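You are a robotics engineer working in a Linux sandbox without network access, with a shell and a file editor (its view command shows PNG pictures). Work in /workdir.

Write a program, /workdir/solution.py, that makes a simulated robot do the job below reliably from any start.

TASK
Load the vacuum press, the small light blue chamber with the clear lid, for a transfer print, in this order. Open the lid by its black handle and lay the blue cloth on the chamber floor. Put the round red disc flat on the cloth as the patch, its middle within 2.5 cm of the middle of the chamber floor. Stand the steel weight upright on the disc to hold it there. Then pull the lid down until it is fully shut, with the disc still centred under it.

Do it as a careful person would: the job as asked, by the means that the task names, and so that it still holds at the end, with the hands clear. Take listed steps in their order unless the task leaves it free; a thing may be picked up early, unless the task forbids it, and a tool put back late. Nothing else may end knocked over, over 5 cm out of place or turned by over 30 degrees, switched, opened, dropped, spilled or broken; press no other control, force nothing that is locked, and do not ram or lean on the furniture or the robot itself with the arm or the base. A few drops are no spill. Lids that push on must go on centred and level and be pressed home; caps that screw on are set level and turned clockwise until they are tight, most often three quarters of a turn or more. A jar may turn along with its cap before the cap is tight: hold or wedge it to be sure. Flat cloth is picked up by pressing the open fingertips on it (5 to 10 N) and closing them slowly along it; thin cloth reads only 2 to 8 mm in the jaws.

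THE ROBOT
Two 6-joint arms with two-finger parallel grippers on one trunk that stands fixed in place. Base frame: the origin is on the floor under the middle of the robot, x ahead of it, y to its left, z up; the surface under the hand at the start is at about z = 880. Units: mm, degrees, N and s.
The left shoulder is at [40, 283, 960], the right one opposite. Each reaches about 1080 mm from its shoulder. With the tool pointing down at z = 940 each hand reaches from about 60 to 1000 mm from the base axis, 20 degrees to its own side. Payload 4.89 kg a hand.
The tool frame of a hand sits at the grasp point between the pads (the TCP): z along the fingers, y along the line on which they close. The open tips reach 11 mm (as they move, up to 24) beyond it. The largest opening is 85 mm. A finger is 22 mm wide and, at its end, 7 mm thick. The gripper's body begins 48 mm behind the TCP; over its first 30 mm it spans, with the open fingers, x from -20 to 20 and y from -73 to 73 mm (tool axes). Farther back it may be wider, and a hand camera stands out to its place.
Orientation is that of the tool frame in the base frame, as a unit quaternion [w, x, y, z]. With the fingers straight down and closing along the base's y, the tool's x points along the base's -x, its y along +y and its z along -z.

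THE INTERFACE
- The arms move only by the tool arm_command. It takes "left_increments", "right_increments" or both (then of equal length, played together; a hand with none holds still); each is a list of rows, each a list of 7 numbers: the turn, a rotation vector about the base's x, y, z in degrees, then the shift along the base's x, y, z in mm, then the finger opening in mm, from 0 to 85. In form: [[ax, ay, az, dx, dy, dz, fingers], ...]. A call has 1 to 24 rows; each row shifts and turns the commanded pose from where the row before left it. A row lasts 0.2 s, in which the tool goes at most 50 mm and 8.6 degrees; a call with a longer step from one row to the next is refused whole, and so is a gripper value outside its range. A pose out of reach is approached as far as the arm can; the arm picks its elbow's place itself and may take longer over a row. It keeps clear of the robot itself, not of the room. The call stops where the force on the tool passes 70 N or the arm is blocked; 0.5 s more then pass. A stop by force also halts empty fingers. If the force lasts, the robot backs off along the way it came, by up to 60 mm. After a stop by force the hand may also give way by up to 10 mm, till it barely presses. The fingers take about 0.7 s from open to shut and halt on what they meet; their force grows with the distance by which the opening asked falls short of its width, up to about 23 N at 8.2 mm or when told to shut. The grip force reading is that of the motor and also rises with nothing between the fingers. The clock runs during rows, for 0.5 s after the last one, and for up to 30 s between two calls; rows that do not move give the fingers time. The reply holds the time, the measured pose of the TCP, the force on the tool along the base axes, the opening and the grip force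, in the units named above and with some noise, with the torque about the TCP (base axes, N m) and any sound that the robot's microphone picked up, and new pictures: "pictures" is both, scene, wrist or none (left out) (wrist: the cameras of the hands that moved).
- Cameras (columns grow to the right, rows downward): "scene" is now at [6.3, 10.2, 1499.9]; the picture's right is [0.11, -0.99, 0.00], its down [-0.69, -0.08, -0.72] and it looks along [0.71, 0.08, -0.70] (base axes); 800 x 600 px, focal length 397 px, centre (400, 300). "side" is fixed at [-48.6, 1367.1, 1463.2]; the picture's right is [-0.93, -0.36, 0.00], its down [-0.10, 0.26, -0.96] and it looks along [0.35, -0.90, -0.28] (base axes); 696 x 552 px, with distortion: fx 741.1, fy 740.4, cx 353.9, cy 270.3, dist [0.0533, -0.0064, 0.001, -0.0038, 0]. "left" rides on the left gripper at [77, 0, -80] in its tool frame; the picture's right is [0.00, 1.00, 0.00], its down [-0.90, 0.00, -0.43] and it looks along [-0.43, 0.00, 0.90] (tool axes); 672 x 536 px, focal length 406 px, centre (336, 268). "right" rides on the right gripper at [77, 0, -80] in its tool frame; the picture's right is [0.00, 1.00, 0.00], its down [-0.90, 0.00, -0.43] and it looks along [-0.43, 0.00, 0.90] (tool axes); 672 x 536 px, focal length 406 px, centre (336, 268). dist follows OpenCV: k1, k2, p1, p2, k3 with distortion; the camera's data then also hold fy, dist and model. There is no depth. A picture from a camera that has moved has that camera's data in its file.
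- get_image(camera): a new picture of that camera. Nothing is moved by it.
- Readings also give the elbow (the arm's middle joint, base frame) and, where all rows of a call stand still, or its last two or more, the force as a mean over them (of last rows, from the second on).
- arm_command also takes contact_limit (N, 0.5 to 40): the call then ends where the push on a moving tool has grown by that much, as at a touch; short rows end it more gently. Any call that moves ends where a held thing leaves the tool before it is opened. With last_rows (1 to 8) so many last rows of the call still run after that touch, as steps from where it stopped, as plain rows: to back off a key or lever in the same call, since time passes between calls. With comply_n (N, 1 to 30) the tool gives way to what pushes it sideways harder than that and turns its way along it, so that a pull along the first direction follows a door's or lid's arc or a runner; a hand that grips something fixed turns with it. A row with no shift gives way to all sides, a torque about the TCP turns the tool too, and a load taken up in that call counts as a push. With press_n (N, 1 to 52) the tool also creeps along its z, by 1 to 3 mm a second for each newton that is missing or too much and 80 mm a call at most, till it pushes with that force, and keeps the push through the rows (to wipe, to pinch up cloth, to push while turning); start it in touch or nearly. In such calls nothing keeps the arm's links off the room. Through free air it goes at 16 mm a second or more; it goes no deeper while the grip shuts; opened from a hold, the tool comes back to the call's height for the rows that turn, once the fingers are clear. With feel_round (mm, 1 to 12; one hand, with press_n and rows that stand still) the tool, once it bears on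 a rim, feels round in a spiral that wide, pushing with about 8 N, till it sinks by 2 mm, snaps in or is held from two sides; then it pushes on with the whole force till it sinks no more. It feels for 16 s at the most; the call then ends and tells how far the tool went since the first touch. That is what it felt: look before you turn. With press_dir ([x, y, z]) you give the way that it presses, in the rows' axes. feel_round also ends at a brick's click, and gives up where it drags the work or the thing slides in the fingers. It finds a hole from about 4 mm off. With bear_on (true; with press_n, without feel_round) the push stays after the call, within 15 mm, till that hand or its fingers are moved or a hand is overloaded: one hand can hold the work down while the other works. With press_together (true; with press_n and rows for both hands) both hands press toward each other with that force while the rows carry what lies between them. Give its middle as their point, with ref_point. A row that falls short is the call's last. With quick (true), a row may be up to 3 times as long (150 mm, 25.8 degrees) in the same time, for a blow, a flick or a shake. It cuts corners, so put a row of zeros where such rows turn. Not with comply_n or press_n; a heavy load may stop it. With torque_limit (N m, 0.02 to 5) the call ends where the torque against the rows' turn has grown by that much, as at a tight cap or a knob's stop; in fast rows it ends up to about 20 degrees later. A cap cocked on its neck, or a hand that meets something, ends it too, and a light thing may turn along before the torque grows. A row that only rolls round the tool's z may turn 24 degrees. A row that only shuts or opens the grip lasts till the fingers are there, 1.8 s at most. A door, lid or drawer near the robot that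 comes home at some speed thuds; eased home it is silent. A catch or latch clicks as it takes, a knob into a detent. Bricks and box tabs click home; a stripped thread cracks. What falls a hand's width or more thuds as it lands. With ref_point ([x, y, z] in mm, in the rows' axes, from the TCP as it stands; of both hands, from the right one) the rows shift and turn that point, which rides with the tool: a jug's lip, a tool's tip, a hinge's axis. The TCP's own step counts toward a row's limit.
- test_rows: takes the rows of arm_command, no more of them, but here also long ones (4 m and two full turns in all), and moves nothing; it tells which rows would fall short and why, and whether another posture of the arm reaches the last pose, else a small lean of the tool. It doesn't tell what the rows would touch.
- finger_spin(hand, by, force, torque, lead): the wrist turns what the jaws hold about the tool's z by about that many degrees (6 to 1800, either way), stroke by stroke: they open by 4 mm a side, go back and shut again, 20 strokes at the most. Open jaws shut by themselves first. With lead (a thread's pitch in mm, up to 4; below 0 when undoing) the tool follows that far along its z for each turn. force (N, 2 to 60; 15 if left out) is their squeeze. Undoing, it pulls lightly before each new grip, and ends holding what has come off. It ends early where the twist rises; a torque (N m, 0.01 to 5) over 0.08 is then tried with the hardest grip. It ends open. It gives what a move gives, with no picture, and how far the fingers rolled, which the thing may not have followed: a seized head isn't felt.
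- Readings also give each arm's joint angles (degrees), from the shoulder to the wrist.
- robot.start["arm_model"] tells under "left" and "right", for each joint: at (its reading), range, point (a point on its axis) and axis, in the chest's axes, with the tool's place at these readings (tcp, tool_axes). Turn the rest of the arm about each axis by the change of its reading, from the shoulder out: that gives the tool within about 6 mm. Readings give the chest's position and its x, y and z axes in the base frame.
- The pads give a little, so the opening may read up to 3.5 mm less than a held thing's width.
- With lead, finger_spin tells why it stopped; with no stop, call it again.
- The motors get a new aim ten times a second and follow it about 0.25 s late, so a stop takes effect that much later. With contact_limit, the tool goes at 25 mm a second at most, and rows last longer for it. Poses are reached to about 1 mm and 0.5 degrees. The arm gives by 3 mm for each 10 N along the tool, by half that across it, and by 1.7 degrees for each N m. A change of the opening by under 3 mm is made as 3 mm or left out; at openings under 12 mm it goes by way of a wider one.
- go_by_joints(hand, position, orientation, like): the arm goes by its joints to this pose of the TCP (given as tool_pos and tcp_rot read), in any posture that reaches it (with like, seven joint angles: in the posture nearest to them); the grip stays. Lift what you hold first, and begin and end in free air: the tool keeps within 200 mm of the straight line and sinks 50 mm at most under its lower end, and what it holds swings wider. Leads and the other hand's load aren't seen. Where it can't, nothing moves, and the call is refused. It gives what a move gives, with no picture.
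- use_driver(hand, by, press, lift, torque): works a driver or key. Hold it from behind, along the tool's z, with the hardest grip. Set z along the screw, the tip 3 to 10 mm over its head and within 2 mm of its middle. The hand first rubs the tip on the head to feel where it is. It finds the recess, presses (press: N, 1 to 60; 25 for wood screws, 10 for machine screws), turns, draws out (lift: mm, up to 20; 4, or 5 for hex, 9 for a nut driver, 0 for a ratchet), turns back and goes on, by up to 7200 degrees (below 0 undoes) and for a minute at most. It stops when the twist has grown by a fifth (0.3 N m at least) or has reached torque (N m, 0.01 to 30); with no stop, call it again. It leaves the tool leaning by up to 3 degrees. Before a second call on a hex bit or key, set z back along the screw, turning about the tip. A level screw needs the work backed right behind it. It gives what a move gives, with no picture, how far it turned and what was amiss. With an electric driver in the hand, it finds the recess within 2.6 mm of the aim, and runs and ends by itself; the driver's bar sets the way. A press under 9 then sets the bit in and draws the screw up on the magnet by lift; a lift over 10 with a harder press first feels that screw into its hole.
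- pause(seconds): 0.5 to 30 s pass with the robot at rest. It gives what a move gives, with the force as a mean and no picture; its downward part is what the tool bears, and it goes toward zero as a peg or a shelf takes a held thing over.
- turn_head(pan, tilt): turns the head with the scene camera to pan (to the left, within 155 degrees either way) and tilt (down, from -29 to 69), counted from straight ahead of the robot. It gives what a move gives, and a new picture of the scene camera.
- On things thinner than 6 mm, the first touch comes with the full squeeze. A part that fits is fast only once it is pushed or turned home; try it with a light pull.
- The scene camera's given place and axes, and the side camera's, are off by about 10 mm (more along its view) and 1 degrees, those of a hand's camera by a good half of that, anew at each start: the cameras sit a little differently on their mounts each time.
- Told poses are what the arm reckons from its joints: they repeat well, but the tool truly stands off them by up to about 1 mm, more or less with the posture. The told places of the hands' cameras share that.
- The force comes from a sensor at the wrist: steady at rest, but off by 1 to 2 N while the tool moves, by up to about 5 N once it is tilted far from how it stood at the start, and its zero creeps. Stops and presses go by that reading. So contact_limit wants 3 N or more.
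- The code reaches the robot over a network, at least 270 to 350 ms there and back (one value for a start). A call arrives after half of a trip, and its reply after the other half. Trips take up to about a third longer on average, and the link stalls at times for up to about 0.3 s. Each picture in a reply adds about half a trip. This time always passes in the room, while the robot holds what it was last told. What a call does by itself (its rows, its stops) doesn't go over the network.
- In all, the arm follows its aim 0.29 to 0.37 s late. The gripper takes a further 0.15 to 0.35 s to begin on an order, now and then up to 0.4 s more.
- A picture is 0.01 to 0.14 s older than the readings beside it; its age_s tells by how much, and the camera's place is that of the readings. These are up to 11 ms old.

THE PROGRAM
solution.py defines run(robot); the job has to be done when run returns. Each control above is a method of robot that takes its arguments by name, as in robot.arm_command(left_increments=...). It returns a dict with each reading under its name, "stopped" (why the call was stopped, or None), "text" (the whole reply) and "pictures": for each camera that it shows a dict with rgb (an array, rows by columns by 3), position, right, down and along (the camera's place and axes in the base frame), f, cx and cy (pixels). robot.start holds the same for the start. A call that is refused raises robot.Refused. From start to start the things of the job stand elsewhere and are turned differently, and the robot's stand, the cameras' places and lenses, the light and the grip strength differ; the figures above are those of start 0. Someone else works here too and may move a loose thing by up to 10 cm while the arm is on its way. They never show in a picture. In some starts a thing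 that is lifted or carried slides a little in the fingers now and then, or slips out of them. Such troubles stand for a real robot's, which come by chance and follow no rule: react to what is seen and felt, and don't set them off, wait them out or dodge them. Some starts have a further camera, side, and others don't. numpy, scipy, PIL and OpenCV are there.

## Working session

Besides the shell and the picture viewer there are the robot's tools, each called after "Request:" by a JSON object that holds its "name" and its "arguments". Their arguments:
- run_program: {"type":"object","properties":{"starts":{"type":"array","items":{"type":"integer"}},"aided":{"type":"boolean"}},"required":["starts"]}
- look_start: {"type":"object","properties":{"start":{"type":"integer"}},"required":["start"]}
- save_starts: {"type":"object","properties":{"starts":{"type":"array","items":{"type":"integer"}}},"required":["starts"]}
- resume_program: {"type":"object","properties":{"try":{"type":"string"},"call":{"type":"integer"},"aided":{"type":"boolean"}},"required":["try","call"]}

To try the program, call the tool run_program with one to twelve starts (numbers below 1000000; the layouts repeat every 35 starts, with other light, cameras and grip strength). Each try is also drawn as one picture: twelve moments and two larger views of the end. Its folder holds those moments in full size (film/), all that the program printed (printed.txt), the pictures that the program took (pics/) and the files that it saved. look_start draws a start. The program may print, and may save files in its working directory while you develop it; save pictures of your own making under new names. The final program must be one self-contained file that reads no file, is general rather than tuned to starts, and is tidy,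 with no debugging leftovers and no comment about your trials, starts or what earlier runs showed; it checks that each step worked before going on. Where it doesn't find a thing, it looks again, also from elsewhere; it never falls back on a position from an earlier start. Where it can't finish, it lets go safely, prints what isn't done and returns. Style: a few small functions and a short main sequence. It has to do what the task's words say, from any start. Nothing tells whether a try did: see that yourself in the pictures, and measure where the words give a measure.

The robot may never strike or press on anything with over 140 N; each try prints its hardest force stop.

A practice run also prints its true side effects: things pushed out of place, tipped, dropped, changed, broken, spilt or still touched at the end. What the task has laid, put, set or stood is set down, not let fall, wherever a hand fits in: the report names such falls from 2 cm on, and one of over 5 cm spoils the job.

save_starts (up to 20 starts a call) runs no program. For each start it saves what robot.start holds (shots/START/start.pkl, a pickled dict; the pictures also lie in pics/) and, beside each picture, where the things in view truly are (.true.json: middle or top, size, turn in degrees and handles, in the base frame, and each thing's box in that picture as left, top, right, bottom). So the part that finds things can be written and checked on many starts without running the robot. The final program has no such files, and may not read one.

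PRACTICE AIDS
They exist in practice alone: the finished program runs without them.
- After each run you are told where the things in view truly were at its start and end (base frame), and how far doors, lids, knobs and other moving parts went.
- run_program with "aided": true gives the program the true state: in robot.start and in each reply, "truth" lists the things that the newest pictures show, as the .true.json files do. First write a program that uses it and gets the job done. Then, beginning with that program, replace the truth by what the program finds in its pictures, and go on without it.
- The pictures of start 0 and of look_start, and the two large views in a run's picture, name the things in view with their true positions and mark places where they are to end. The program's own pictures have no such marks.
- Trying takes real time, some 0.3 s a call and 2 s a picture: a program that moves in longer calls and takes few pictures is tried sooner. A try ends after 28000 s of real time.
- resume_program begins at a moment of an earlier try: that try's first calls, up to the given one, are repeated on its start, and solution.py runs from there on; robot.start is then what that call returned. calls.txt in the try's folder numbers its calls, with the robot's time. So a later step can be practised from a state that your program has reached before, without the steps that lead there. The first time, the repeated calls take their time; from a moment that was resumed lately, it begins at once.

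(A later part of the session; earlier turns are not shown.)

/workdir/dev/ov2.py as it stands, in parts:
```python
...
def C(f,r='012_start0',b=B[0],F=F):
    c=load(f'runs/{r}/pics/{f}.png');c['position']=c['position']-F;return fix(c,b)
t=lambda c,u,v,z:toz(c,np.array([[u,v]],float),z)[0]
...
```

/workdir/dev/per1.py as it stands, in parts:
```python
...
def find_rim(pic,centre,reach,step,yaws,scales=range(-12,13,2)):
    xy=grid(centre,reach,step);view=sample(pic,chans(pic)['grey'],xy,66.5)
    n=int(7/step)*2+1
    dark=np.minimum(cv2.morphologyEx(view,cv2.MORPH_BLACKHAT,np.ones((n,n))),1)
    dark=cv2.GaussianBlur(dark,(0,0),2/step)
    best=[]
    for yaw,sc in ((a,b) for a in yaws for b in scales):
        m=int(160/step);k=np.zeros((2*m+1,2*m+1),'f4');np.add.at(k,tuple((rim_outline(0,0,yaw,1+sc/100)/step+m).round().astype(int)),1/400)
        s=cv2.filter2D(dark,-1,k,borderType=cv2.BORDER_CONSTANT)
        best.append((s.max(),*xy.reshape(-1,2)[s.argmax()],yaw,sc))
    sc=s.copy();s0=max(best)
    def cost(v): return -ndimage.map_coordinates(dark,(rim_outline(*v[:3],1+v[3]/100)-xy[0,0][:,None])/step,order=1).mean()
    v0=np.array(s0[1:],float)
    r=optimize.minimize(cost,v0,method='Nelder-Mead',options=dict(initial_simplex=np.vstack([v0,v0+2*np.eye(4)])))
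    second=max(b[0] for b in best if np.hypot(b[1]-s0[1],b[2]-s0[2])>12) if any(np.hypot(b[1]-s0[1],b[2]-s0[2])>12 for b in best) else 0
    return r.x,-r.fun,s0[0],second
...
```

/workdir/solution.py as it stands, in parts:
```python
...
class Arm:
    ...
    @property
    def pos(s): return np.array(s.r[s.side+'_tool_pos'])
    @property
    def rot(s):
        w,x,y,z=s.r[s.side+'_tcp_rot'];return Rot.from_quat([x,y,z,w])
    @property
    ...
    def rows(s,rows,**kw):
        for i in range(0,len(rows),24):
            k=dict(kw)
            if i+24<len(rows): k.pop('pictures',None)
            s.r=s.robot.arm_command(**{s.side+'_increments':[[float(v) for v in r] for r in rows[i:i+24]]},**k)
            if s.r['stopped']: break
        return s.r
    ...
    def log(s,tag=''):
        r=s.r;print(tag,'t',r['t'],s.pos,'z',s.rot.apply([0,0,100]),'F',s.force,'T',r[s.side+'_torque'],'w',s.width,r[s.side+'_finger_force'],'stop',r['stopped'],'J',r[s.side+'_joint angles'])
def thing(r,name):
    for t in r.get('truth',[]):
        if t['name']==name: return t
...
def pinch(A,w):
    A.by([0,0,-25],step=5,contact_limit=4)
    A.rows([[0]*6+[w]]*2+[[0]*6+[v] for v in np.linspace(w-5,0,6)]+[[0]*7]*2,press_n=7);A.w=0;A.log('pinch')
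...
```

View /workdir/v/m.png

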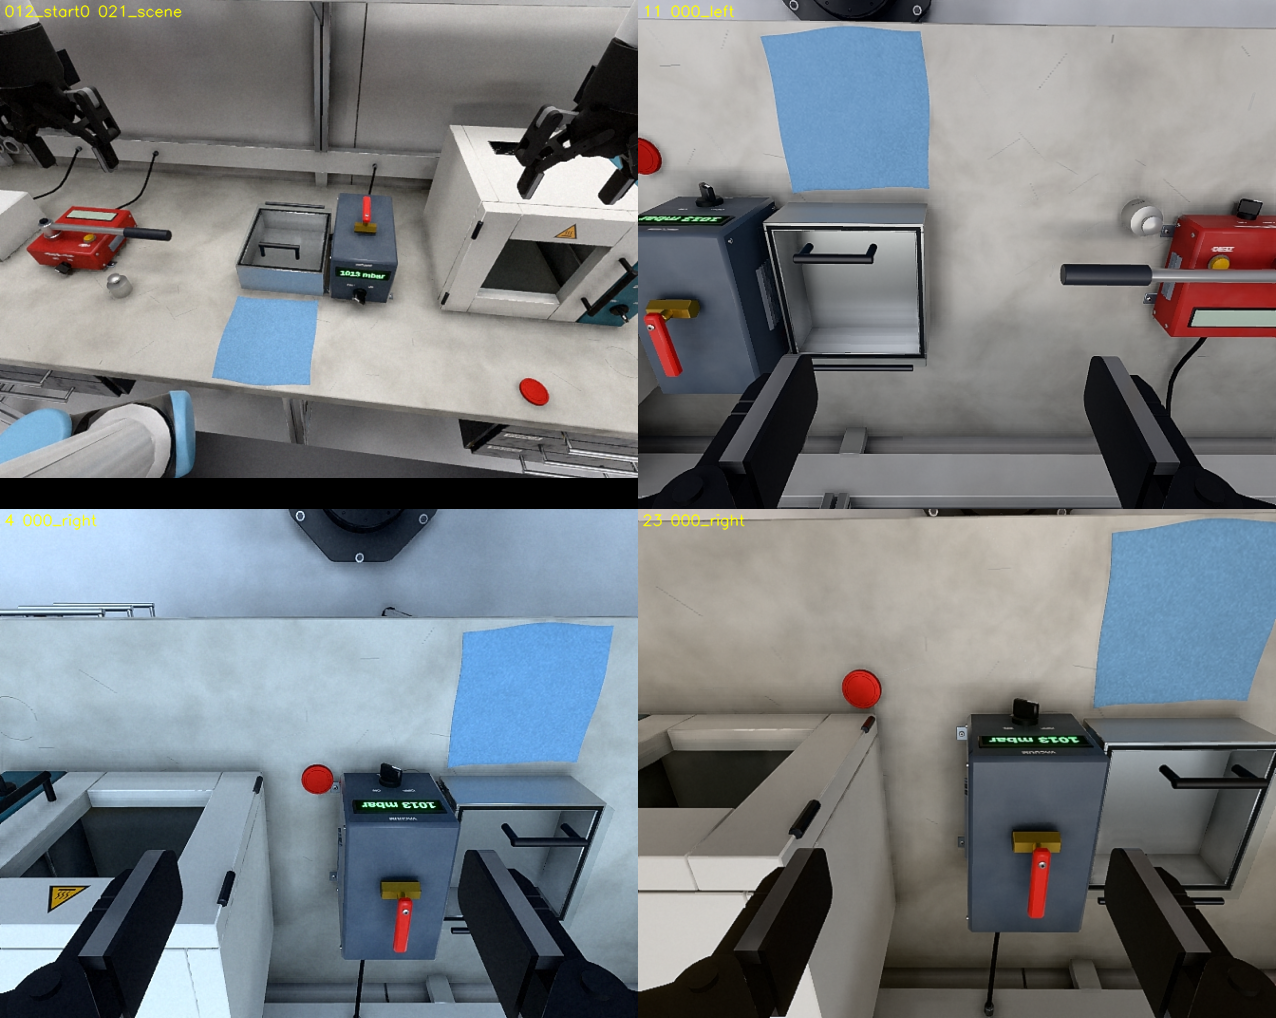

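```bash
cd /workdir; cat > dev/main.py <<'E'
"""Loads the vacuum press: lid up, cloth in, disc on the cloth, weight on the disc, lid down.

Places are in mm in the press's frame, which is found by the cameras: its origin is the middle
of the chamber floor, x points to the hinge, y to the left and z up.
"""
from collections import namedtuple

import cv2
import numpy as np
from scipy import ndimage, optimize
from scipy.spatial.transform import Rotation

BENCH = -20                         # the bench top
LANE = -260                         # x of the free strip of bench in front of the equipment
GASKET = (103, 95.5, 66.5)          # half length, half width and height of the black gasket
HINGE = np.array([113, 0, 82])
HANDLE = np.array([-198, 0, 36])    # from the hinge, with the lid shut
LID_OPEN = 84
EQUIPMENT = np.array([              # x from, x to, y from, y to, top
    [-109, -97, -102, 102, 68], [92, 150, -106, 106, 310],          # front wall, raised lid
    [-109, 109, -102, -90, 68], [-109, 109, 90, 102, 68],           # side walls
    [-120, 102, -253, -121, 140], [-146, -120, -202, -172, 42],     # pump and its switch
    [-120, 300, -900, -377, 290], [-165, -120, -660, -630, 210],    # oven and its handle
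    [-96, 60, 472, 680, 55], [-130, -96, 545, 582, 25]])            # torque checker, its switch
TORQUE_ARM = [-68, -30, 278, 600, 104]                              # juts out above the bench
PARKED = {'left': (-230, 220, 400), 'right': (-230, -400, 400)}

# rings: heights and radii of the round edges; tips: how high the fingertips take the thing
Thing = namedtuple('Thing', 'name colour rings width tips')
DISC = Thing('disc', 'red', [(0, 25), (8, 25)], 50, 1)
WEIGHT = Thing('weight', 'grey', [(0, 22.5), (38, 22.5), (55, 13.5)], 45, 6)


class Trouble(Exception):
    """A step did not go as it should."""


class Pose(namedtuple('Pose', 'at rot')):
    def moved(self, x=0, y=0, z=0):
        return Pose(np.add(self.at, (x, y, z)), self.rot)

    def back(self, distance):
        return self.moved(*self.rot.apply([0, 0, -distance]))


def turn(axis, degrees):
    return Rotation.from_euler(axis, degrees, degrees=True)


DOWN = turn('y', 180)


# ---------------------------------------------------------------- moving

class Rig:
    """The robot's hands and cameras, in the press's frame."""

    def __init__(self, robot):
        self.robot, self.reading = robot, robot.start
        self.origin, self.axes = np.array([0, 0, 880.0 - BENCH]), Rotation.identity()
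        self.opening = {'left': 85, 'right': 85}
        self.mount_error = {}
        self.lid = 0

    def shift_frame(self, place, yaw):
        self.origin = self.origin + self.axes.apply([place[0], place[1], 0])
        self.axes = self.axes * turn('z', yaw)

    def pose(self, hand):
        to_press = self.axes.inv()
        return Pose(to_press.apply(self.reading[hand + '_tool_pos'] - self.origin),
                    to_press * Rotation.from_quat(np.roll(self.reading[hand + '_tcp_rot'], -1)))

    def look(self, camera):
        picture = dict(self.robot.get_image(camera=camera)['pictures'][camera])
        to_press = self.axes.inv()
        picture['axes'] = to_press.apply([picture[k] for k in ('right', 'down', 'along')])
        picture['position'] = (to_press.apply(picture['position'] - self.origin)
                               + self.mount_error.get(camera, np.zeros(3)) @ picture['axes'])
        return picture

    def send(self, rows, **options):
        """Plays rows for one hand or both; says whether a touch that was asked for ended them."""
        for first in range(0, len(next(iter(rows.values()))), 24):
            part = {hand + '_increments': np.array(rows[hand][first:first + 24], float).tolist()
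                    for hand in rows}
            self.reading = self.robot.arm_command(**part, **options)
            if self.reading['stopped'] and 'contact_limit' in options:
                return True
            if self.reading['stopped']:
                raise Trouble(self.reading['stopped'])
        return False

    def move(self, paths, step=40, opening=None, **options):
        """Takes each hand through its poses, in rows of at most `step` mm."""
        if opening is not None:
            self.opening.update(dict.fromkeys(paths, opening))
        now, rows = [self.pose(hand) for hand in paths], {hand: [] for hand in paths}
        for goals in zip(*paths.values()):
            turns = [np.degrees((b.rot * a.rot.inv()).as_rotvec()) for a, b in zip(now, goals)]
            shifts = [np.subtract(b.at, a.at) for a, b in zip(now, goals)]
            count = 1 + int(max(np.linalg.norm(turns, axis=1).max() / 7,
                                np.linalg.norm(shifts, axis=1).max() / step))
            for hand, *change in zip(paths, turns, shifts):
                rows[hand] += [[*self.axes.apply(change).ravel() / count, self.opening[hand]]] * count
            now = goals
        touched = self.send(rows, **options)
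        for hand, goal in zip(paths, now):
            if not touched and np.linalg.norm(self.pose(hand).at - goal.at) > 8:
                raise Trouble(f'the {hand} hand fell short')
        return touched

    def go(self, hand, *poses, **options):
        return self.move({hand: poses}, **options)

    def grip(self, hand, opening):
        self.opening[hand] = opening
        self.send({hand: [[0] * 6 + [opening]]})
        return self.reading[hand + '_width']

    def travel(self, hand, goal, opening=85):
        """Takes an empty hand up, along the free lane and in to its goal."""
        now = self.pose(hand)
        if np.linalg.norm(now.at - goal.at) < 10 and (goal.rot * now.rot.inv()).magnitude() < 0.1:
            return
        up = now.moved(z=max(0, 150 - now.at[2]))
        out = up.moved(x=min(0, LANE - up.at[0]))
        over = goal.moved(x=min(0, LANE - goal.at[0]), z=max(0, 150 - goal.at[2]))
        self.go(hand, up, out, over, goal.moved(z=over.at[2] - goal.at[2]), goal, opening=opening)

    def park(self, *hands):
        for hand in hands:
            self.travel(hand, Pose(PARKED[hand], DOWN))


# ---------------------------------------------------------------- seeing

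def grid(centre, reach, step):
    spans = [np.arange(c - r, c + r + step / 2, step) for c, r in zip(centre, reach)]
    return np.stack(np.meshgrid(*spans, indexing='ij'), -1)


def channel(picture, colour):
    """How bright, red or blue each pixel is, whatever the exposure and the colour cast."""
    rgb = picture['rgb'].astype(np.float32) + 8
    dullest = rgb.min(axis=2)
    low, high = np.percentile(dullest, (60, 90))
    white = np.median(rgb[(dullest >= low) & (dullest <= high)], axis=0)
    r, g, b = np.moveaxis(np.log(rgb / white), 2, 0)
    return {'grey': (r + g + b) / 3, 'red': r - np.maximum(g, b), 'blue': b - r}[colour]


def sample(picture, image, xy, z):
    """The image's values at a 2-D array of places; nought where they are out of view."""
    rays = np.dstack([xy, np.broadcast_to(z, xy.shape[:2])]) - picture['position']
    right, down, along = np.moveaxis(rays @ picture['axes'].T, 2, 0)
    zoom = picture['f'] / np.maximum(along, 1)
    return cv2.remap(image, np.float32(picture['cx'] + zoom * right),
                     np.float32(picture['cy'] + zoom * down), cv2.INTER_LINEAR)


def in_chamber(xy):
    return (np.abs(xy[..., :2]) < GASKET[:2]).all(axis=-1)


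def ground(xy):
    """The height that things rest at: on the cloth in the chamber, else on the bench."""
    return np.where(in_chamber(xy), 2, BENCH)


def gasket_line(x=0, y=0, yaw=0, percent=0):
    along, end = np.linspace(-1, 1, 100), np.ones(100)
    line = GASKET[0] * np.r_[along, along, end, -end] + 1j * GASKET[1] * np.r_[end, -end, along, along]
    line = line * (1 + percent / 100) * np.exp(1j * np.radians(yaw))
    return np.c_[line.real + x, line.imag + y]


def see_press(picture, centre=(0, 0), reach=(190, 190), yaws=(-2, 0, 2), sizes=range(-12, 13, 2)):
    """Where the press's origin seems to be and how it is turned, by the gasket's dark frame."""
    xy = grid(centre, reach, 2)
    view = sample(picture, channel(picture, 'grey'), xy, GASKET[2])
    dark = np.minimum(cv2.morphologyEx(view, cv2.MORPH_BLACKHAT, np.ones((7, 7))), 1)
    dark = cv2.GaussianBlur(dark, (0, 0), 1)

    def match(yaw, size):
        frame = np.zeros((161, 161), np.float32)
        np.add.at(frame, tuple(np.int32(gasket_line(0, 0, yaw, size).T / 2 + 80.5)), 1 / 400)
        score = cv2.filter2D(dark, -1, frame, borderType=cv2.BORDER_CONSTANT)
        return score.max(), *xy.reshape(-1, 2)[score.argmax()], yaw, size

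    def misfit(fit):
        return -ndimage.map_coordinates(dark, (gasket_line(*fit) - xy[0, 0]).T / 2, order=1).mean()

    rough = np.array(max(match(yaw, size) for yaw in yaws for size in sizes)[1:])
    fine = optimize.minimize(misfit, rough, method='Nelder-Mead',
                             options={'initial_simplex': np.vstack([rough, rough + 2 * np.eye(4)])})
    if -fine.fun < 0.5:
        raise Trouble('the press is not in sight')
    x, y, yaw, size = fine.x
    eye = picture['position']
    return eye + ([x, y, GASKET[2]] - eye) / (1 + size / 100) - [0, 0, GASKET[2]], yaw


def see_round(picture, thing, near=None, reach=130):
    """Where a thing's round edges fit the picture best, or None; anywhere on the bench, or near a place."""
    step = 2 if near is None else 1
    xy = grid((-130, 0), (240, 780), step) if near is None else grid(near[:2], (reach + 30,) * 2, step)
    image, score = channel(picture, thing.colour), 0
    for height, radius in thing.rings:
        view = cv2.GaussianBlur(sample(picture, image, xy, ground(xy) + height), (0, 0), 0.3 + 1 / step)
        slope = np.dstack(np.gradient(view, step)) @ [1, 1j]
        edges = slope ** 2 / (np.abs(slope) ** 2 + (0.01 if thing.colour == 'grey' else 0.03) ** 2)
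        spokes = grid((0, 0), (30, 30), step) @ [1, 1j]
        band = np.exp(-0.5 * ((np.abs(spokes) - radius) / 1.2) ** 2)
        ring = band * np.exp(2j * np.angle(spokes)) / band.sum() / len(thing.rings)
        for part in (np.real, np.imag):
            score = score + cv2.filter2D(part(edges).copy(), -1, part(ring).copy(), borderType=cv2.BORDER_CONSTANT)
    score[(gap(np.dstack([xy, ground(xy)]), EQUIPMENT) < 12) | (xy[..., 0] < -342)] = 0
    place = xy.reshape(-1, 2)[score.argmax()]
    see_round.score = score.max()
    return np.append(place, ground(place)) if score.max() > 0.38 else None


def cloth_points(picture):
    """The places on the bench that the cloth covers."""
    xy = grid((-240, 0), (128, 450), 1)
    blue = sample(picture, channel(picture, 'blue'), xy, BENCH + 2) > 0.25
    bright = sample(picture, channel(picture, 'grey'), xy, BENCH + 2) > -0.9
    patches, count = ndimage.label(ndimage.binary_opening(blue & bright, iterations=2))
    if not count:
        raise Trouble('the cloth is not in sight')
    return xy[patches == 1 + np.bincount(patches.ravel())[1:].argmax()]


def see_lid(picture):
    """How far the lid is open, by where its black handle is on its arc."""
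    angles = np.arange(-4, 103, 0.25)
    bars = HINGE + turn('y', angles[:, None]).apply(HANDLE)[:, None] + np.outer(np.arange(-44, 45, 4), [0, 1, 0])
    across = np.cross(bars - picture['position'], [0, 1, 0])
    across *= 9 / np.linalg.norm(across, axis=2, keepdims=True)
    grey = channel(picture, 'grey')
    left, middle, right = (sample(picture, grey, p[..., :2], p[..., 2]) for p in (bars - across, bars, bars + across))
    score = ndimage.gaussian_filter1d(np.clip(np.minimum(left, right) - middle, 0, 1).mean(axis=1), 3)
    see_lid.score = score.max()
    return angles[score.argmax()] if score.max() > 0.35 else None


# ---------------------------------------------------------------- the press and its lid

def locate_press(rig):
    """Finds the press, and by it how each camera sits on its mount."""
    for pan in (15, -25, 50):
        rig.robot.turn_head(pan=pan, tilt=48)
        try:
            ahead = rig.axes.inv().apply([650, 0, 0] - rig.origin)
            rig.shift_frame(*see_press(rig.look('scene'), ahead[:2], (400, 700), range(-40, 41, 4), (-3, 0, 3)))
            break
        except Trouble:
            continue
    else:
        raise Trouble('the press is not in sight')
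    rig.mount_error = {}
    rig.park('left')
    rig.travel('right', Pose((-90, 0, 220), DOWN))
    views = [('right', rig.look('right'))]
    rig.park('right')
    views.append(('scene', rig.look('scene')))
    for side in (1, -1):    # from opposite sides the mount's error cancels
        rig.go('left', Pose((-60, 0, 220), DOWN), Pose((-20, 30 * side, 200), turn('z', -90 * side) * DOWN))
        views.append(('left', rig.look('left')))
    places, yaws = zip(*(see_press(picture) for _, picture in views))
    origin = np.mean(places[2:], axis=0) * [1, 1, 0]
    for (camera, picture), place in zip(views, places):
        rig.mount_error[camera] = picture['axes'] @ (origin - place)
    rig.shift_frame(origin, np.mean(yaws))


def at_handle(angle, lift=0, aside=0):
    """The left hand on the handle, from the side so that the wrist stays under the shelf;
    or lifted off it and drawn aside."""
    pitch = angle * 6 / 7 - 35
    holding = turn('y', pitch) * turn('x', -67) * turn('z', 90) * DOWN
    bar = Pose(HINGE + turn('y', angle).apply(HANDLE) + [0, aside - 11, 0], holding)
    rot = (turn('z', lift / 12 + aside / 8) * turn('y', pitch * (1 - lift / 80))
           * turn('x', -67 - lift / 5) * turn('z', 90) * DOWN)
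    return Pose(bar.back(9).at + turn('y', pitch).apply([0, 0, lift]), rot)


def held_lid_angle(rig):
    x, _, z = rig.pose('left').back(-9).at - HINGE
    return np.degrees(np.arctan2(z, -x) - np.arctan2(HANDLE[2], -HANDLE[0]))


def check_lid(rig):
    """Looks at the handle from beside the lid and corrects the angle that it is believed to have."""
    for guess in (rig.lid, 45):
        rig.travel('left', at_handle(guess, 32, 150), opening=26)
        angle = see_lid(rig.look('left'))
        if angle is not None:
            rig.lid = rig.lid if abs(angle - rig.lid) < 2.5 else angle
            return
    raise Trouble("the lid's handle is not in sight")


def swing_lid(rig, goal):
    rig.park('right')
    check_lid(rig)
    rig.go('left', at_handle(rig.lid, 32, 150), at_handle(rig.lid, 32), step=25, opening=26)
    try:
        rig.go('left', at_handle(rig.lid), step=8)
        if not 8 < rig.grip('left', 0) < 16:
            raise Trouble('the handle is not in the fingers')
        rig.go('left', *map(at_handle, np.linspace(rig.lid, max(goal, 4), 28)[1:]))
        if goal == 0:
            for a in (2, 1, 0, -0.7, -1.4):
                rig.go('left', at_handle(a), step=3)
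        rig.lid = max(0, held_lid_angle(rig))
    finally:
        angle = max(0, held_lid_angle(rig))
        rig.go('left', at_handle(angle))
        rig.grip('left', 26)
        rig.go('left', at_handle(angle, 32), step=8)
        rig.go('left', at_handle(angle, 32, 150), step=25)
    check_lid(rig)
    if abs(rig.lid - goal) > (3 if goal else 0.8):
        raise Trouble(f'the lid stands at {rig.lid:.0f} degrees')


def open_lid(rig):
    swing_lid(rig, LID_OPEN)


def shut_lid(rig):
    swing_lid(rig, 0)


def look_inside(rig):
    rig.park('right')
    rig.travel('left', Pose((-40, 0, 180), DOWN))
    return rig.look('left')


# ---------------------------------------------------------------- the cloth

def near_corner(points, yaw, side):
    return points[np.argmax(points @ turn('z', yaw).apply([-1, side, 0])[:2])]


def pinch(rig, hand, pose):
    """Presses the fingertips on the cloth and closes them slowly along it."""
    rig.go(hand, pose.moved(z=10), opening=22)
    rig.go(hand, pose.moved(z=-15), step=5, contact_limit=4)
    rig.send({hand: [[0] * 6 + [w] for w in (22, 22, 17.6, 13.2, 8.8, 4.4, 0, 0, 0, 0)]}, press_n=7)
    rig.opening[hand] = 0
    if rig.reading[hand + '_width'] < 1.2:
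        raise Trouble(f'the {hand} hand has not caught the cloth')


def lay_cloth(rig):
    """Takes the cloth by its near corners and draws it in over the front wall, so that it lands spread."""
    rig.travel('left', Pose((LANE, 0, 280), DOWN))
    points = cloth_points(rig.look('left'))
    yaw = (cv2.minAreaRect(np.float32(points))[2] + 45) % 90 - 45
    frame, across = turn('z', yaw), turn('z', -90) * DOWN
    corners = {side: near_corner(points, yaw, side) for side in (1, -1)}
    left, right = (Pose(np.append(corners[side], BENCH + 25) + frame.apply([19, inset, 0]), frame * across)
                   for side, inset in ((1, -22), (-1, 44)))
    rig.go('left', left.moved(y=130, z=200))
    rig.travel('right', right.moved(z=40))
    if np.linalg.norm(near_corner(cloth_points(rig.look('right')), yaw, -1) - corners[-1]) > 10:
        raise Trouble('the cloth has been moved')
    pinch(rig, 'right', right)
    rig.go('right', Pose(right.at + frame.apply([0, -10, 8]), frame * turn('x', 27) * across))
    rig.go('left', left.moved(y=20, z=90), opening=22)
    pinch(rig, 'left', left)
    apart = np.linalg.norm((rig.pose('left').at - rig.pose('right').at)[:2]) - 3

    def carry(*places, **options):
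        rig.move({hand: [Pose((x, y - 58, z), turn('y', -pitch) * turn('x', roll) * across) for x, z, pitch in places]
                  for hand, y, roll in (('left', apart, -27), ('right', 0, 0))}, **options)

    carry((-280, 70, 0), (-190, 195, 10), step=25)
    carry((-100, 180, 15), (-30, 125, 22), step=15)
    carry((20, 97, 25), (55, 84, 27), step=10)
    carry(*[(55, 84, 27)] * 4, opening=18)
    carry((35, 130, 27), (-50, 220, 20), step=20)
    rig.go('right', Pose((LANE, -250, 330), across))
    picture = look_inside(rig)
    blue = channel(picture, 'blue')
    middle = (sample(picture, blue, grid((0, 0), (30, 30), 2), 2) > 0.25).mean()
    lay_cloth.middle = middle
    if middle < 0.95:
        raise Trouble('the cloth does not lie on the chamber floor')


# ---------------------------------------------------------------- the disc and the weight

def gap(points, boxes):
    """How far each point is from the nearest of some boxes that stand on the bench."""
    return np.min([np.linalg.norm(np.maximum(0, np.maximum([x0, y0, -99] - points, points - [x1, y1, top])), axis=-1)
                   for x0, x1, y0, y1, top in boxes], axis=0)


def reach_for(tips, opening, lean):
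    """The pose with the fingertips at a place that leaves the hand the most room, and that room."""
    parts = [(-11, 11, opening / 2 + 8, 20), (-12, 12, opening / 2 + 27, -20),      # fingers
             (-20, 20, 64 + opening / 10, -48), (-40, 40, 40, -78), (-58, 100, 25, -62)]   # body, camera
    hand = np.vstack([np.mgrid[x0:x1:9j, -y:y:9j, z:z - 160:9j].reshape(3, -1).T for x0, x1, y, z in parts])
    choices = []
    for yaw in range(-90, 91, 15):
        rot = turn('z', yaw) * turn('y', -lean) * DOWN
        pose = Pose(tips - rot.apply([11 * np.sign(lean), 0, 24 - opening ** 2 / 900]), rot)
        choices.append((pose, gap(rot.apply(hand) + pose.at, [*EQUIPMENT, TORQUE_ARM]).min(), yaw))
    return max(choices, key=lambda choice: min(choice[1], 25) - abs(choice[2]) / 15)[:2]


def survey(rig):
    """Pictures of the bench: from the head, then from the hands."""
    rig.park('right', 'left')
    for pan in (15, -25, 50):
        rig.robot.turn_head(pan=pan, tilt=48)
        yield rig.look('scene')
    yield look_inside(rig)
    for hand, y in (('left', 200), ('left', 500), ('right', -200), ('right', -480)):
        rig.park('left' if hand == 'right' else 'right')
        rig.travel(hand, Pose((LANE, y, 280), DOWN))
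        yield rig.look(hand)


def find(rig, thing):
    """The hand on the thing's side of the bench, brought above it, and the place that it sees it at."""
    for picture in survey(rig):
        place = see_round(picture, thing)
        if place is not None:
            hand, other = ('right', 'left') if place[1] < -110 else ('left', 'right')
            rig.park(other)
            rig.travel(hand, Pose((-40, 0, 180) if in_chamber(place) else (min(place[0], -200), place[1], 160), DOWN))
            place = see_round(rig.look(hand), thing, place)
            if place is not None:
                return hand, place
    raise Trouble(f'the {thing.name} is not in sight')


def close_in(rig, hand, thing, place, tips, opening, lean):
    """Brings the hand just above a thing and aims anew from there; None if the thing has been moved."""
    pose, room = reach_for(place + tips, opening, lean)
    if room < 3:
        raise Trouble(f'there is no room for the hand at the {thing.name}')
    clear = (thing.rings[-1][0] + 12) / np.cos(np.radians(lean))
    rig.travel(hand, pose.back(130))
    rig.go(hand, pose.back(clear))
    seen = see_round(rig.look(hand), thing, place, 40)
    if seen is None or np.linalg.norm(seen - place) > 10:
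        rig.go(hand, pose.back(130))
        return None
    return pose.moved(*(seen - place))


def take(rig, hand, thing, pose):
    rig.go(hand, pose.back(thing.rings[-1][0] + 8), opening=thing.width + 22)
    blocked = rig.go(hand, pose, step=5, contact_limit=6)
    if blocked or abs(rig.grip(hand, 0) - thing.width + 1) > 4:
        rig.grip(hand, thing.width + 22)
        rig.go(hand, pose.back(130))
        raise Trouble(f'the {thing.name} is not in the fingers')


def set_down(rig, hand, thing, pose):
    """Lowers the held thing till it rests, lets go and draws back; returns how much higher than expected it rests."""
    rig.go(hand, pose.moved(z=22), step=20)
    if not rig.go(hand, pose.moved(z=-12), step=2.5, contact_limit=3):
        raise Trouble(f'the {thing.name} has not touched down')
    rest = rig.pose(hand)
    rig.grip(hand, thing.width + 14)
    rig.go(hand, rest.back(70), step=20)
    return rest.at[2] - pose.at[2]


def bring_out(rig, hand, thing, place):
    """Brings a thing that is too near the equipment for an upright hand out to the lane:
    the disc is slid under the fingertips, the weight is carried in a leaning hand."""
    if thing is DISC:
        pose = close_in(rig, hand, thing, place, (-8, 0, 8), 0, 33)
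        if pose:
            rig.go(hand, pose.moved(z=8), opening=0)
            rig.grip(hand, 0)
            rig.go(hand, pose.moved(z=-5), step=2.5, contact_limit=3)
            rig.go(hand, rig.pose(hand).moved(x=LANE + 30 - place[0]), step=10, press_n=6, press_dir=[0, 0, -1])
            rig.go(hand, rig.pose(hand).moved(z=40))
    else:
        pose = close_in(rig, hand, thing, place, (5, 0, thing.tips), thing.width + 22, 30)
        if pose:
            take(rig, hand, thing, pose)
            out = pose.moved(x=LANE + 30 - place[0])
            rig.go(hand, pose.moved(z=12), out.moved(z=22), step=20)
            set_down(rig, hand, thing, out)


def put_in(rig, thing, goal):
    """Fetches a thing and sets it down at a place in the chamber."""
    for _ in range(5):
        hand, place = find(rig, thing)
        tips = np.array([0, 0, thing.tips])
        if reach_for(place + tips, thing.width + 22, 0)[1] < 20 and not in_chamber(place):
            bring_out(rig, hand, thing, place)
            continue
        pose = close_in(rig, hand, thing, place, tips, thing.width, 0)
        if pose:
            break
    else:
        raise Trouble(f'the {thing.name} cannot be reached')
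    take(rig, hand, thing, pose)
    height = pose.at[2] - place[2]
    lifted, target = pose.moved(z=30), Pose(np.add(goal, (0, 0, height)), DOWN)
    way = [] if in_chamber(place) else [lifted.moved(x=min(0, -220 - lifted.at[0])),
                                        Pose((-200, 0, 88 + height), DOWN), Pose((*goal[:2], 88 + height), DOWN)]
    rig.go(hand, lifted, step=15)
    rig.go(hand, *way, target.moved(z=30), step=30)
    return set_down(rig, hand, thing, target)


def lay_disc(rig):
    lay_disc.raised = put_in(rig, DISC, (0, 0, 2))
    rig.disc = see_round(look_inside(rig), DISC, (0, 0))
    if rig.disc is None or np.hypot(*rig.disc[:2]) > 12:
        raise Trouble('the disc is not in the middle')


def stand_weight(rig):
    stand_weight.raised = put_in(rig, WEIGHT, rig.disc + [0, 0, 8])
    on_disc = WEIGHT._replace(rings=[(height + 8, radius) for height, radius in WEIGHT.rings])
    place = see_round(look_inside(rig), on_disc, (0, 0))
    if place is None or np.linalg.norm(place - rig.disc) > 8:
        raise Trouble('the weight is not on the disc')


def run(robot):
    rig = Rig(robot)
    steps = [locate_press, open_lid, lay_cloth, lay_disc, stand_weight, shut_lid]
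    for number, step in enumerate(steps):
        for _ in range(3):
            try:
                step(rig)
                break
            except (Trouble, robot.Refused) as trouble:
                print(f'{step.__name__}: {trouble}')
                return
    rig.park('left', 'right')
E
cat > dev/log.py <<'E'


# ---- dev logging
np.set_printoptions(precision=1, suppress=True, linewidth=220)
_G = globals()
_rig = [None]
def _truth(r):
    rig = _rig[0]; out = []
    for t in r.get('truth', []):
        n = t['name']
        P = lambda p: rig.axes.inv().apply(np.array(p, float) - rig.origin)
        if n == 'vacuum chamber floor': out.append(f"F{P(t['top'])}")
        if n == 'vacuum chamber lid': out.append(f"lid {t['now']}")
        if n == 'metal disc': out.append(f"D{P(t['centre'])} t{t['tilt']}")
        if n == 'test weight': out.append(f"W{P(t['centre'])} t{t['tilt']}")
        if n == 'lens cloth': out.append(f"C{P(t['centre'])} {P(t['own_corners']).round().astype(int).tolist()} top{t['top_z']-900} o{t['lies_open']}")
    return ' '.join(out)
class _Spy:
    def __init__(s, robot): s._r = robot; s.n = 0
    def __getattr__(s, k):
        f = getattr(s._r, k)
        if k not in ('arm_command', 'get_image', 'turn_head', 'pause'): return f
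        def g(**kw):
            r = f(**kw); s.n += 1; rig = _rig[0]
            if k == 'arm_command':
                for h in ('left', 'right'):
                    if h + '_increments' in kw:
                        p = rig.axes.inv().apply(np.array(r[h + '_tool_pos']) - rig.origin)
                        o = {a: b for a, b in kw.items() if 'incr' not in a}
                        print(f"  #{s.n} t{r['t']:.0f} {h[0]} n{len(kw[h + '_increments'])} {p} F{np.array(r[h + '_contact_force'])} w{r[h + '_width']}/{r[h + '_finger_force']} J{np.array(r[h + '_joint angles']).round().astype(int)[[0, 1, 3, 4, 5, 6]]} {o or ''} {r['stopped'] or ''}",
                              [l for l in r['text'].split('\n') if 'sound' in l or 'short' in l] or '')
            elif k == 'get_image': print(f"  #{s.n} img {kw['camera']}", _truth(r))
            return r
        return g
def _wrap(name):
    f = _G[name]
    def g(*a, **k):
        if name in ('locate_press', 'open_lid', 'lay_cloth', 'lay_disc', 'stand_weight', 'shut_lid', 'bring_out'): print('==', name)
        r = f(*a, **k)
        if name.startswith('see') or name in ('near_corner', 'set_down', 'held_lid_angle'): print('    ', name, a[1].name if name == 'see_round' else '', r, {x: round(float(y), 2) for x, y in g.__dict__.items()} or '')
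        if name == 'reach_for': print('     reach', a[1:], r[0].at, r[0].rot.apply([100, 0, 0]), round(r[1]))
        if name == 'locate_press': print('    ', a[0].origin, a[0].axes.as_rotvec(degrees=True), a[0].mount_error)
        if name in ('lay_cloth', 'lay_disc', 'stand_weight'): print('    ', g.__dict__)
        return r
    g.__name__ = name; _G[name] = g
for _n in 'locate_press open_lid lay_cloth lay_disc stand_weight shut_lid bring_out see_press see_round see_lid near_corner set_down held_lid_angle reach_for'.split():
    if _n in _G: _wrap(_n)
_init = Rig.__init__
def _i(self, robot): _init(self, robot); _rig[0] = self
Rig.__init__ = _i
_run = run
def run(robot): _run(_Spy(robot))
E
cat dev/main.py dev/log.py > solution.py; python -c "import solution"
```

```text
(no output)
```

Request:
{"name": "run_program", "arguments": {"starts": [0], "aided": true}}

```text
start 0: the program ran to its end; ended at 35 s after 13 calls; force stops 0; side effects: none; picture: runs/013_start0/film.png
truly, at the start (base frame, mm): vacuum chamber lid middle [566.0, 157.0, 975.0], turned to -0.0 degrees (shut 0.0, open 100.0); lens cloth middle [337.0, 162.0, 881.0], its own corners [[444.0, 65.0, 884.0], [436.0, 263.0, 881.0], [237.0, 255.0, 881.0], [246.0, 59.0, 882.0]], 100% lying open; vacuum chamber floor top [568.0, 157.0, 900.0], turned -90.0 degrees; metal disc middle [280.0, -370.0, 884.0], turned -128.0 degrees; test weight middle [418.0, 548.0, 908.0], turned -151.0 degrees; vent valve middle [568.0, -30.0, 1072.0], turned to 0.0 degrees (shut 0.0, open 90.0); curing oven door middle [461.0, -370.0, 1032.0], turned to 0.0 degrees (shut 0.0, open 115.0); vacuum pump switch middle [437.0, -30.0, 925.0], turned to 0.0 degrees (shut 0.0, open 90.0);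 parts bin middle [788.0, 310.0, 1500.0], turned -90.0 degrees; parts bin middle [788.0, 110.0, 1500.0], turned -90.0 degrees
truly, at the end (base frame, mm): vacuum chamber lid middle [566.0, 157.0, 975.0], turned to -0.0 degrees (shut 0.0, open 100.0); lens cloth middle [337.0, 162.0, 881.0], its own corners [[444.0, 65.0, 884.0], [436.0, 263.0, 881.0], [237.0, 255.0, 881.0], [246.0, 59.0, 882.0]], 100% lying open; vacuum chamber floor top [568.0, 157.0, 900.0], turned -90.0 degrees; metal disc middle [280.0, -370.0, 884.0], turned -128.0 degrees; test weight middle [418.0, 548.0, 908.0], turned -151.0 degrees; curing oven door middle [461.0, -370.0, 1032.0], turned to 0.0 degrees (shut 0.0, open 115.0); vacuum pump switch middle [437.0, -30.0, 925.0], turned to 0.0 degrees (shut 0.0, open 90.0); vent valve middle [568.0, -30.0, 1072.0], turned to 0.0 degrees (shut 0.0, open 90.0); oven temperature dial middle [437.0, -570.0, 1050.0], turned to 0.0 degrees (shut 0.0, open 120.0); torque arm middle [518.0, 599.0, 986.0], turned to -0.0 degrees (shut 0.0, open 25.0)
truly, parts that move: vacuum chamber lid turns from 0 (shut) to 100 (open) degrees: -0 at the start, -0 to -0 on the way, -0 at the end; vent valve turns from 0 (shut) to 90 (open) degrees: 0 at the start, 0 to 0 on the way, 0 at the end; curing oven door turns from 0 (shut) to 115 (open) degrees: 0 at the start, 0 to 0 on the way, 0 at the end; vacuum pump switch turns from 0 (shut) to 90 (open) degrees: 0 at the start, 0 to 0 on the way, 0 at the end; torque arm turns from 0 (shut) to 25 (open) degrees: -0 at the start, -0 to -0 on the way, -0 at the end; oven temperature dial turns from 0 (shut) to 120 (open) degrees: 0 at the start, 0 to 0 on the way, 0 at the end
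== locate_press
  #2 img scene lid -0.0 C[337. 162. -19.] [[444, 65, -16], [436, 263, -19], [237, 255, -19], [246, 59, -18]] top-16.0 o1.0 F[568. 157.   0.] D[ 280. -370.  -16.] t0 W[418. 548.   8.] t0
     see_press  (array([574.2, 152.8, -20.1]), np.float64(-5.0912603207079395e-05)) 
  #3 t5 l n10 [-229.8  219.7  399.8] F[-0.9 -0.1  0.1] w85.2/0.1 J[-18 -26  85  60  90 -18]   
  #4 t10 r n19 [-90.   -0.4 219.2] F[-0.7  0.3 -0.4] w85.2/0.0 J[43 29 56 86 90 43]   
  #5 img right lid -0.0 C[-237.2    9.2  -19. ] [[-130, -88, -16], [-138, 110, -19], [-337, 102, -19], [-328, -94, -18]] top-16.0 o1.0 F[-6.2  4.2  0. ] D[-294.2 -522.8  -16. ] t0 W[-156.2  395.2    8. ] t0
  #6 t15 r n19 [-230.  -399.3  399.7] F[-0.6  0.6  0.4] w85.2/0.1 J[  8 -20  82  63  90   8]   
  #7 img scene lid -0.0 C[-237.2    9.2  -19. ] [[-130, -88, -16], [-138, 110, -19], [-337, 102, -19], [-328, -94, -18]] top-16.0 o1.0 F[-6.2  4.2  0. ] D[-294.2 -522.8  -16. ] t0 W[-156.2  395.2    8. ] t0
  #8 t21 l n22 [-19.1  30.5 200.6] F[-0.3  0.   0.2] w85.2/0.0 J[ 11   6  90  96  90 -78]   
  #9 img left lid -0.0 C[-237.2    9.2  -19. ] [[-130, -88, -16], [-138, 110, -19], [-337, 102, -19], [-328, -94, -18]] top-16.0 o1.0 F[-6.2  4.2  0. ] D[-294.2 -522.8  -16. ] t0 W[-156.2  395.2    8. ] t0
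  #10 t27 l n24 [-26.  -25.1 203.5] F[-0.2 -0.3  0.6] w85.2/0.0 J[17  9 86 95 90 93]   
  #11 t29 l n2 [-19.6 -29.5 200.4] F[-0.3  0.7  0.4] w85.2/0.1 J[ 18  10  86  95  90 108]   
  #12 img left lid -0.0 C[-237.2    9.2  -19. ] [[-130, -88, -16], [-138, 110, -19], [-337, 102, -19], [-328, -94, -18]] top-16.0 o1.0 F[-6.2  4.2  0. ] D[-294.2 -522.8  -16. ] t0 W[-156.2  395.2    8. ] t0
     see_press  (array([-7.3,  4. ,  1.2]), np.float64(-0.000309181962931171)) 
     see_press  (array([ -0.2,   0.8, -20.1]), np.float64(-7.423859770408663e-06)) 
     see_press  (array([-10.5,   6.6,   5.5]), np.float64(2.223005742115518e-05)) 
     see_press  (array([-0.2,  3.1,  5.5]), np.float64(3.059620008706219e-05)) 
     [568.8 157.6 900. ] [ 0.  0. -0.] {'right': array([0.9, 1.2, 1.9]), 'scene': array([ -5.3, -10.5, -17.5]), 'left': array([ 5.2, -0.8,  5.7])}
== open_lid
  #13 t34 l n24 [-259.6   70.8  171.3] F[ 0.6 -0.7  0. ] w25.9/0.0 J[-34 -59 137  71  47  56]   ["left hand out of reach, approached as far as the arm can: row 15 (row 15: the arm would meet the robot's body; short by 11.0 mm and 4.0 degrees)"]
open_lid: the left hand fell short
```

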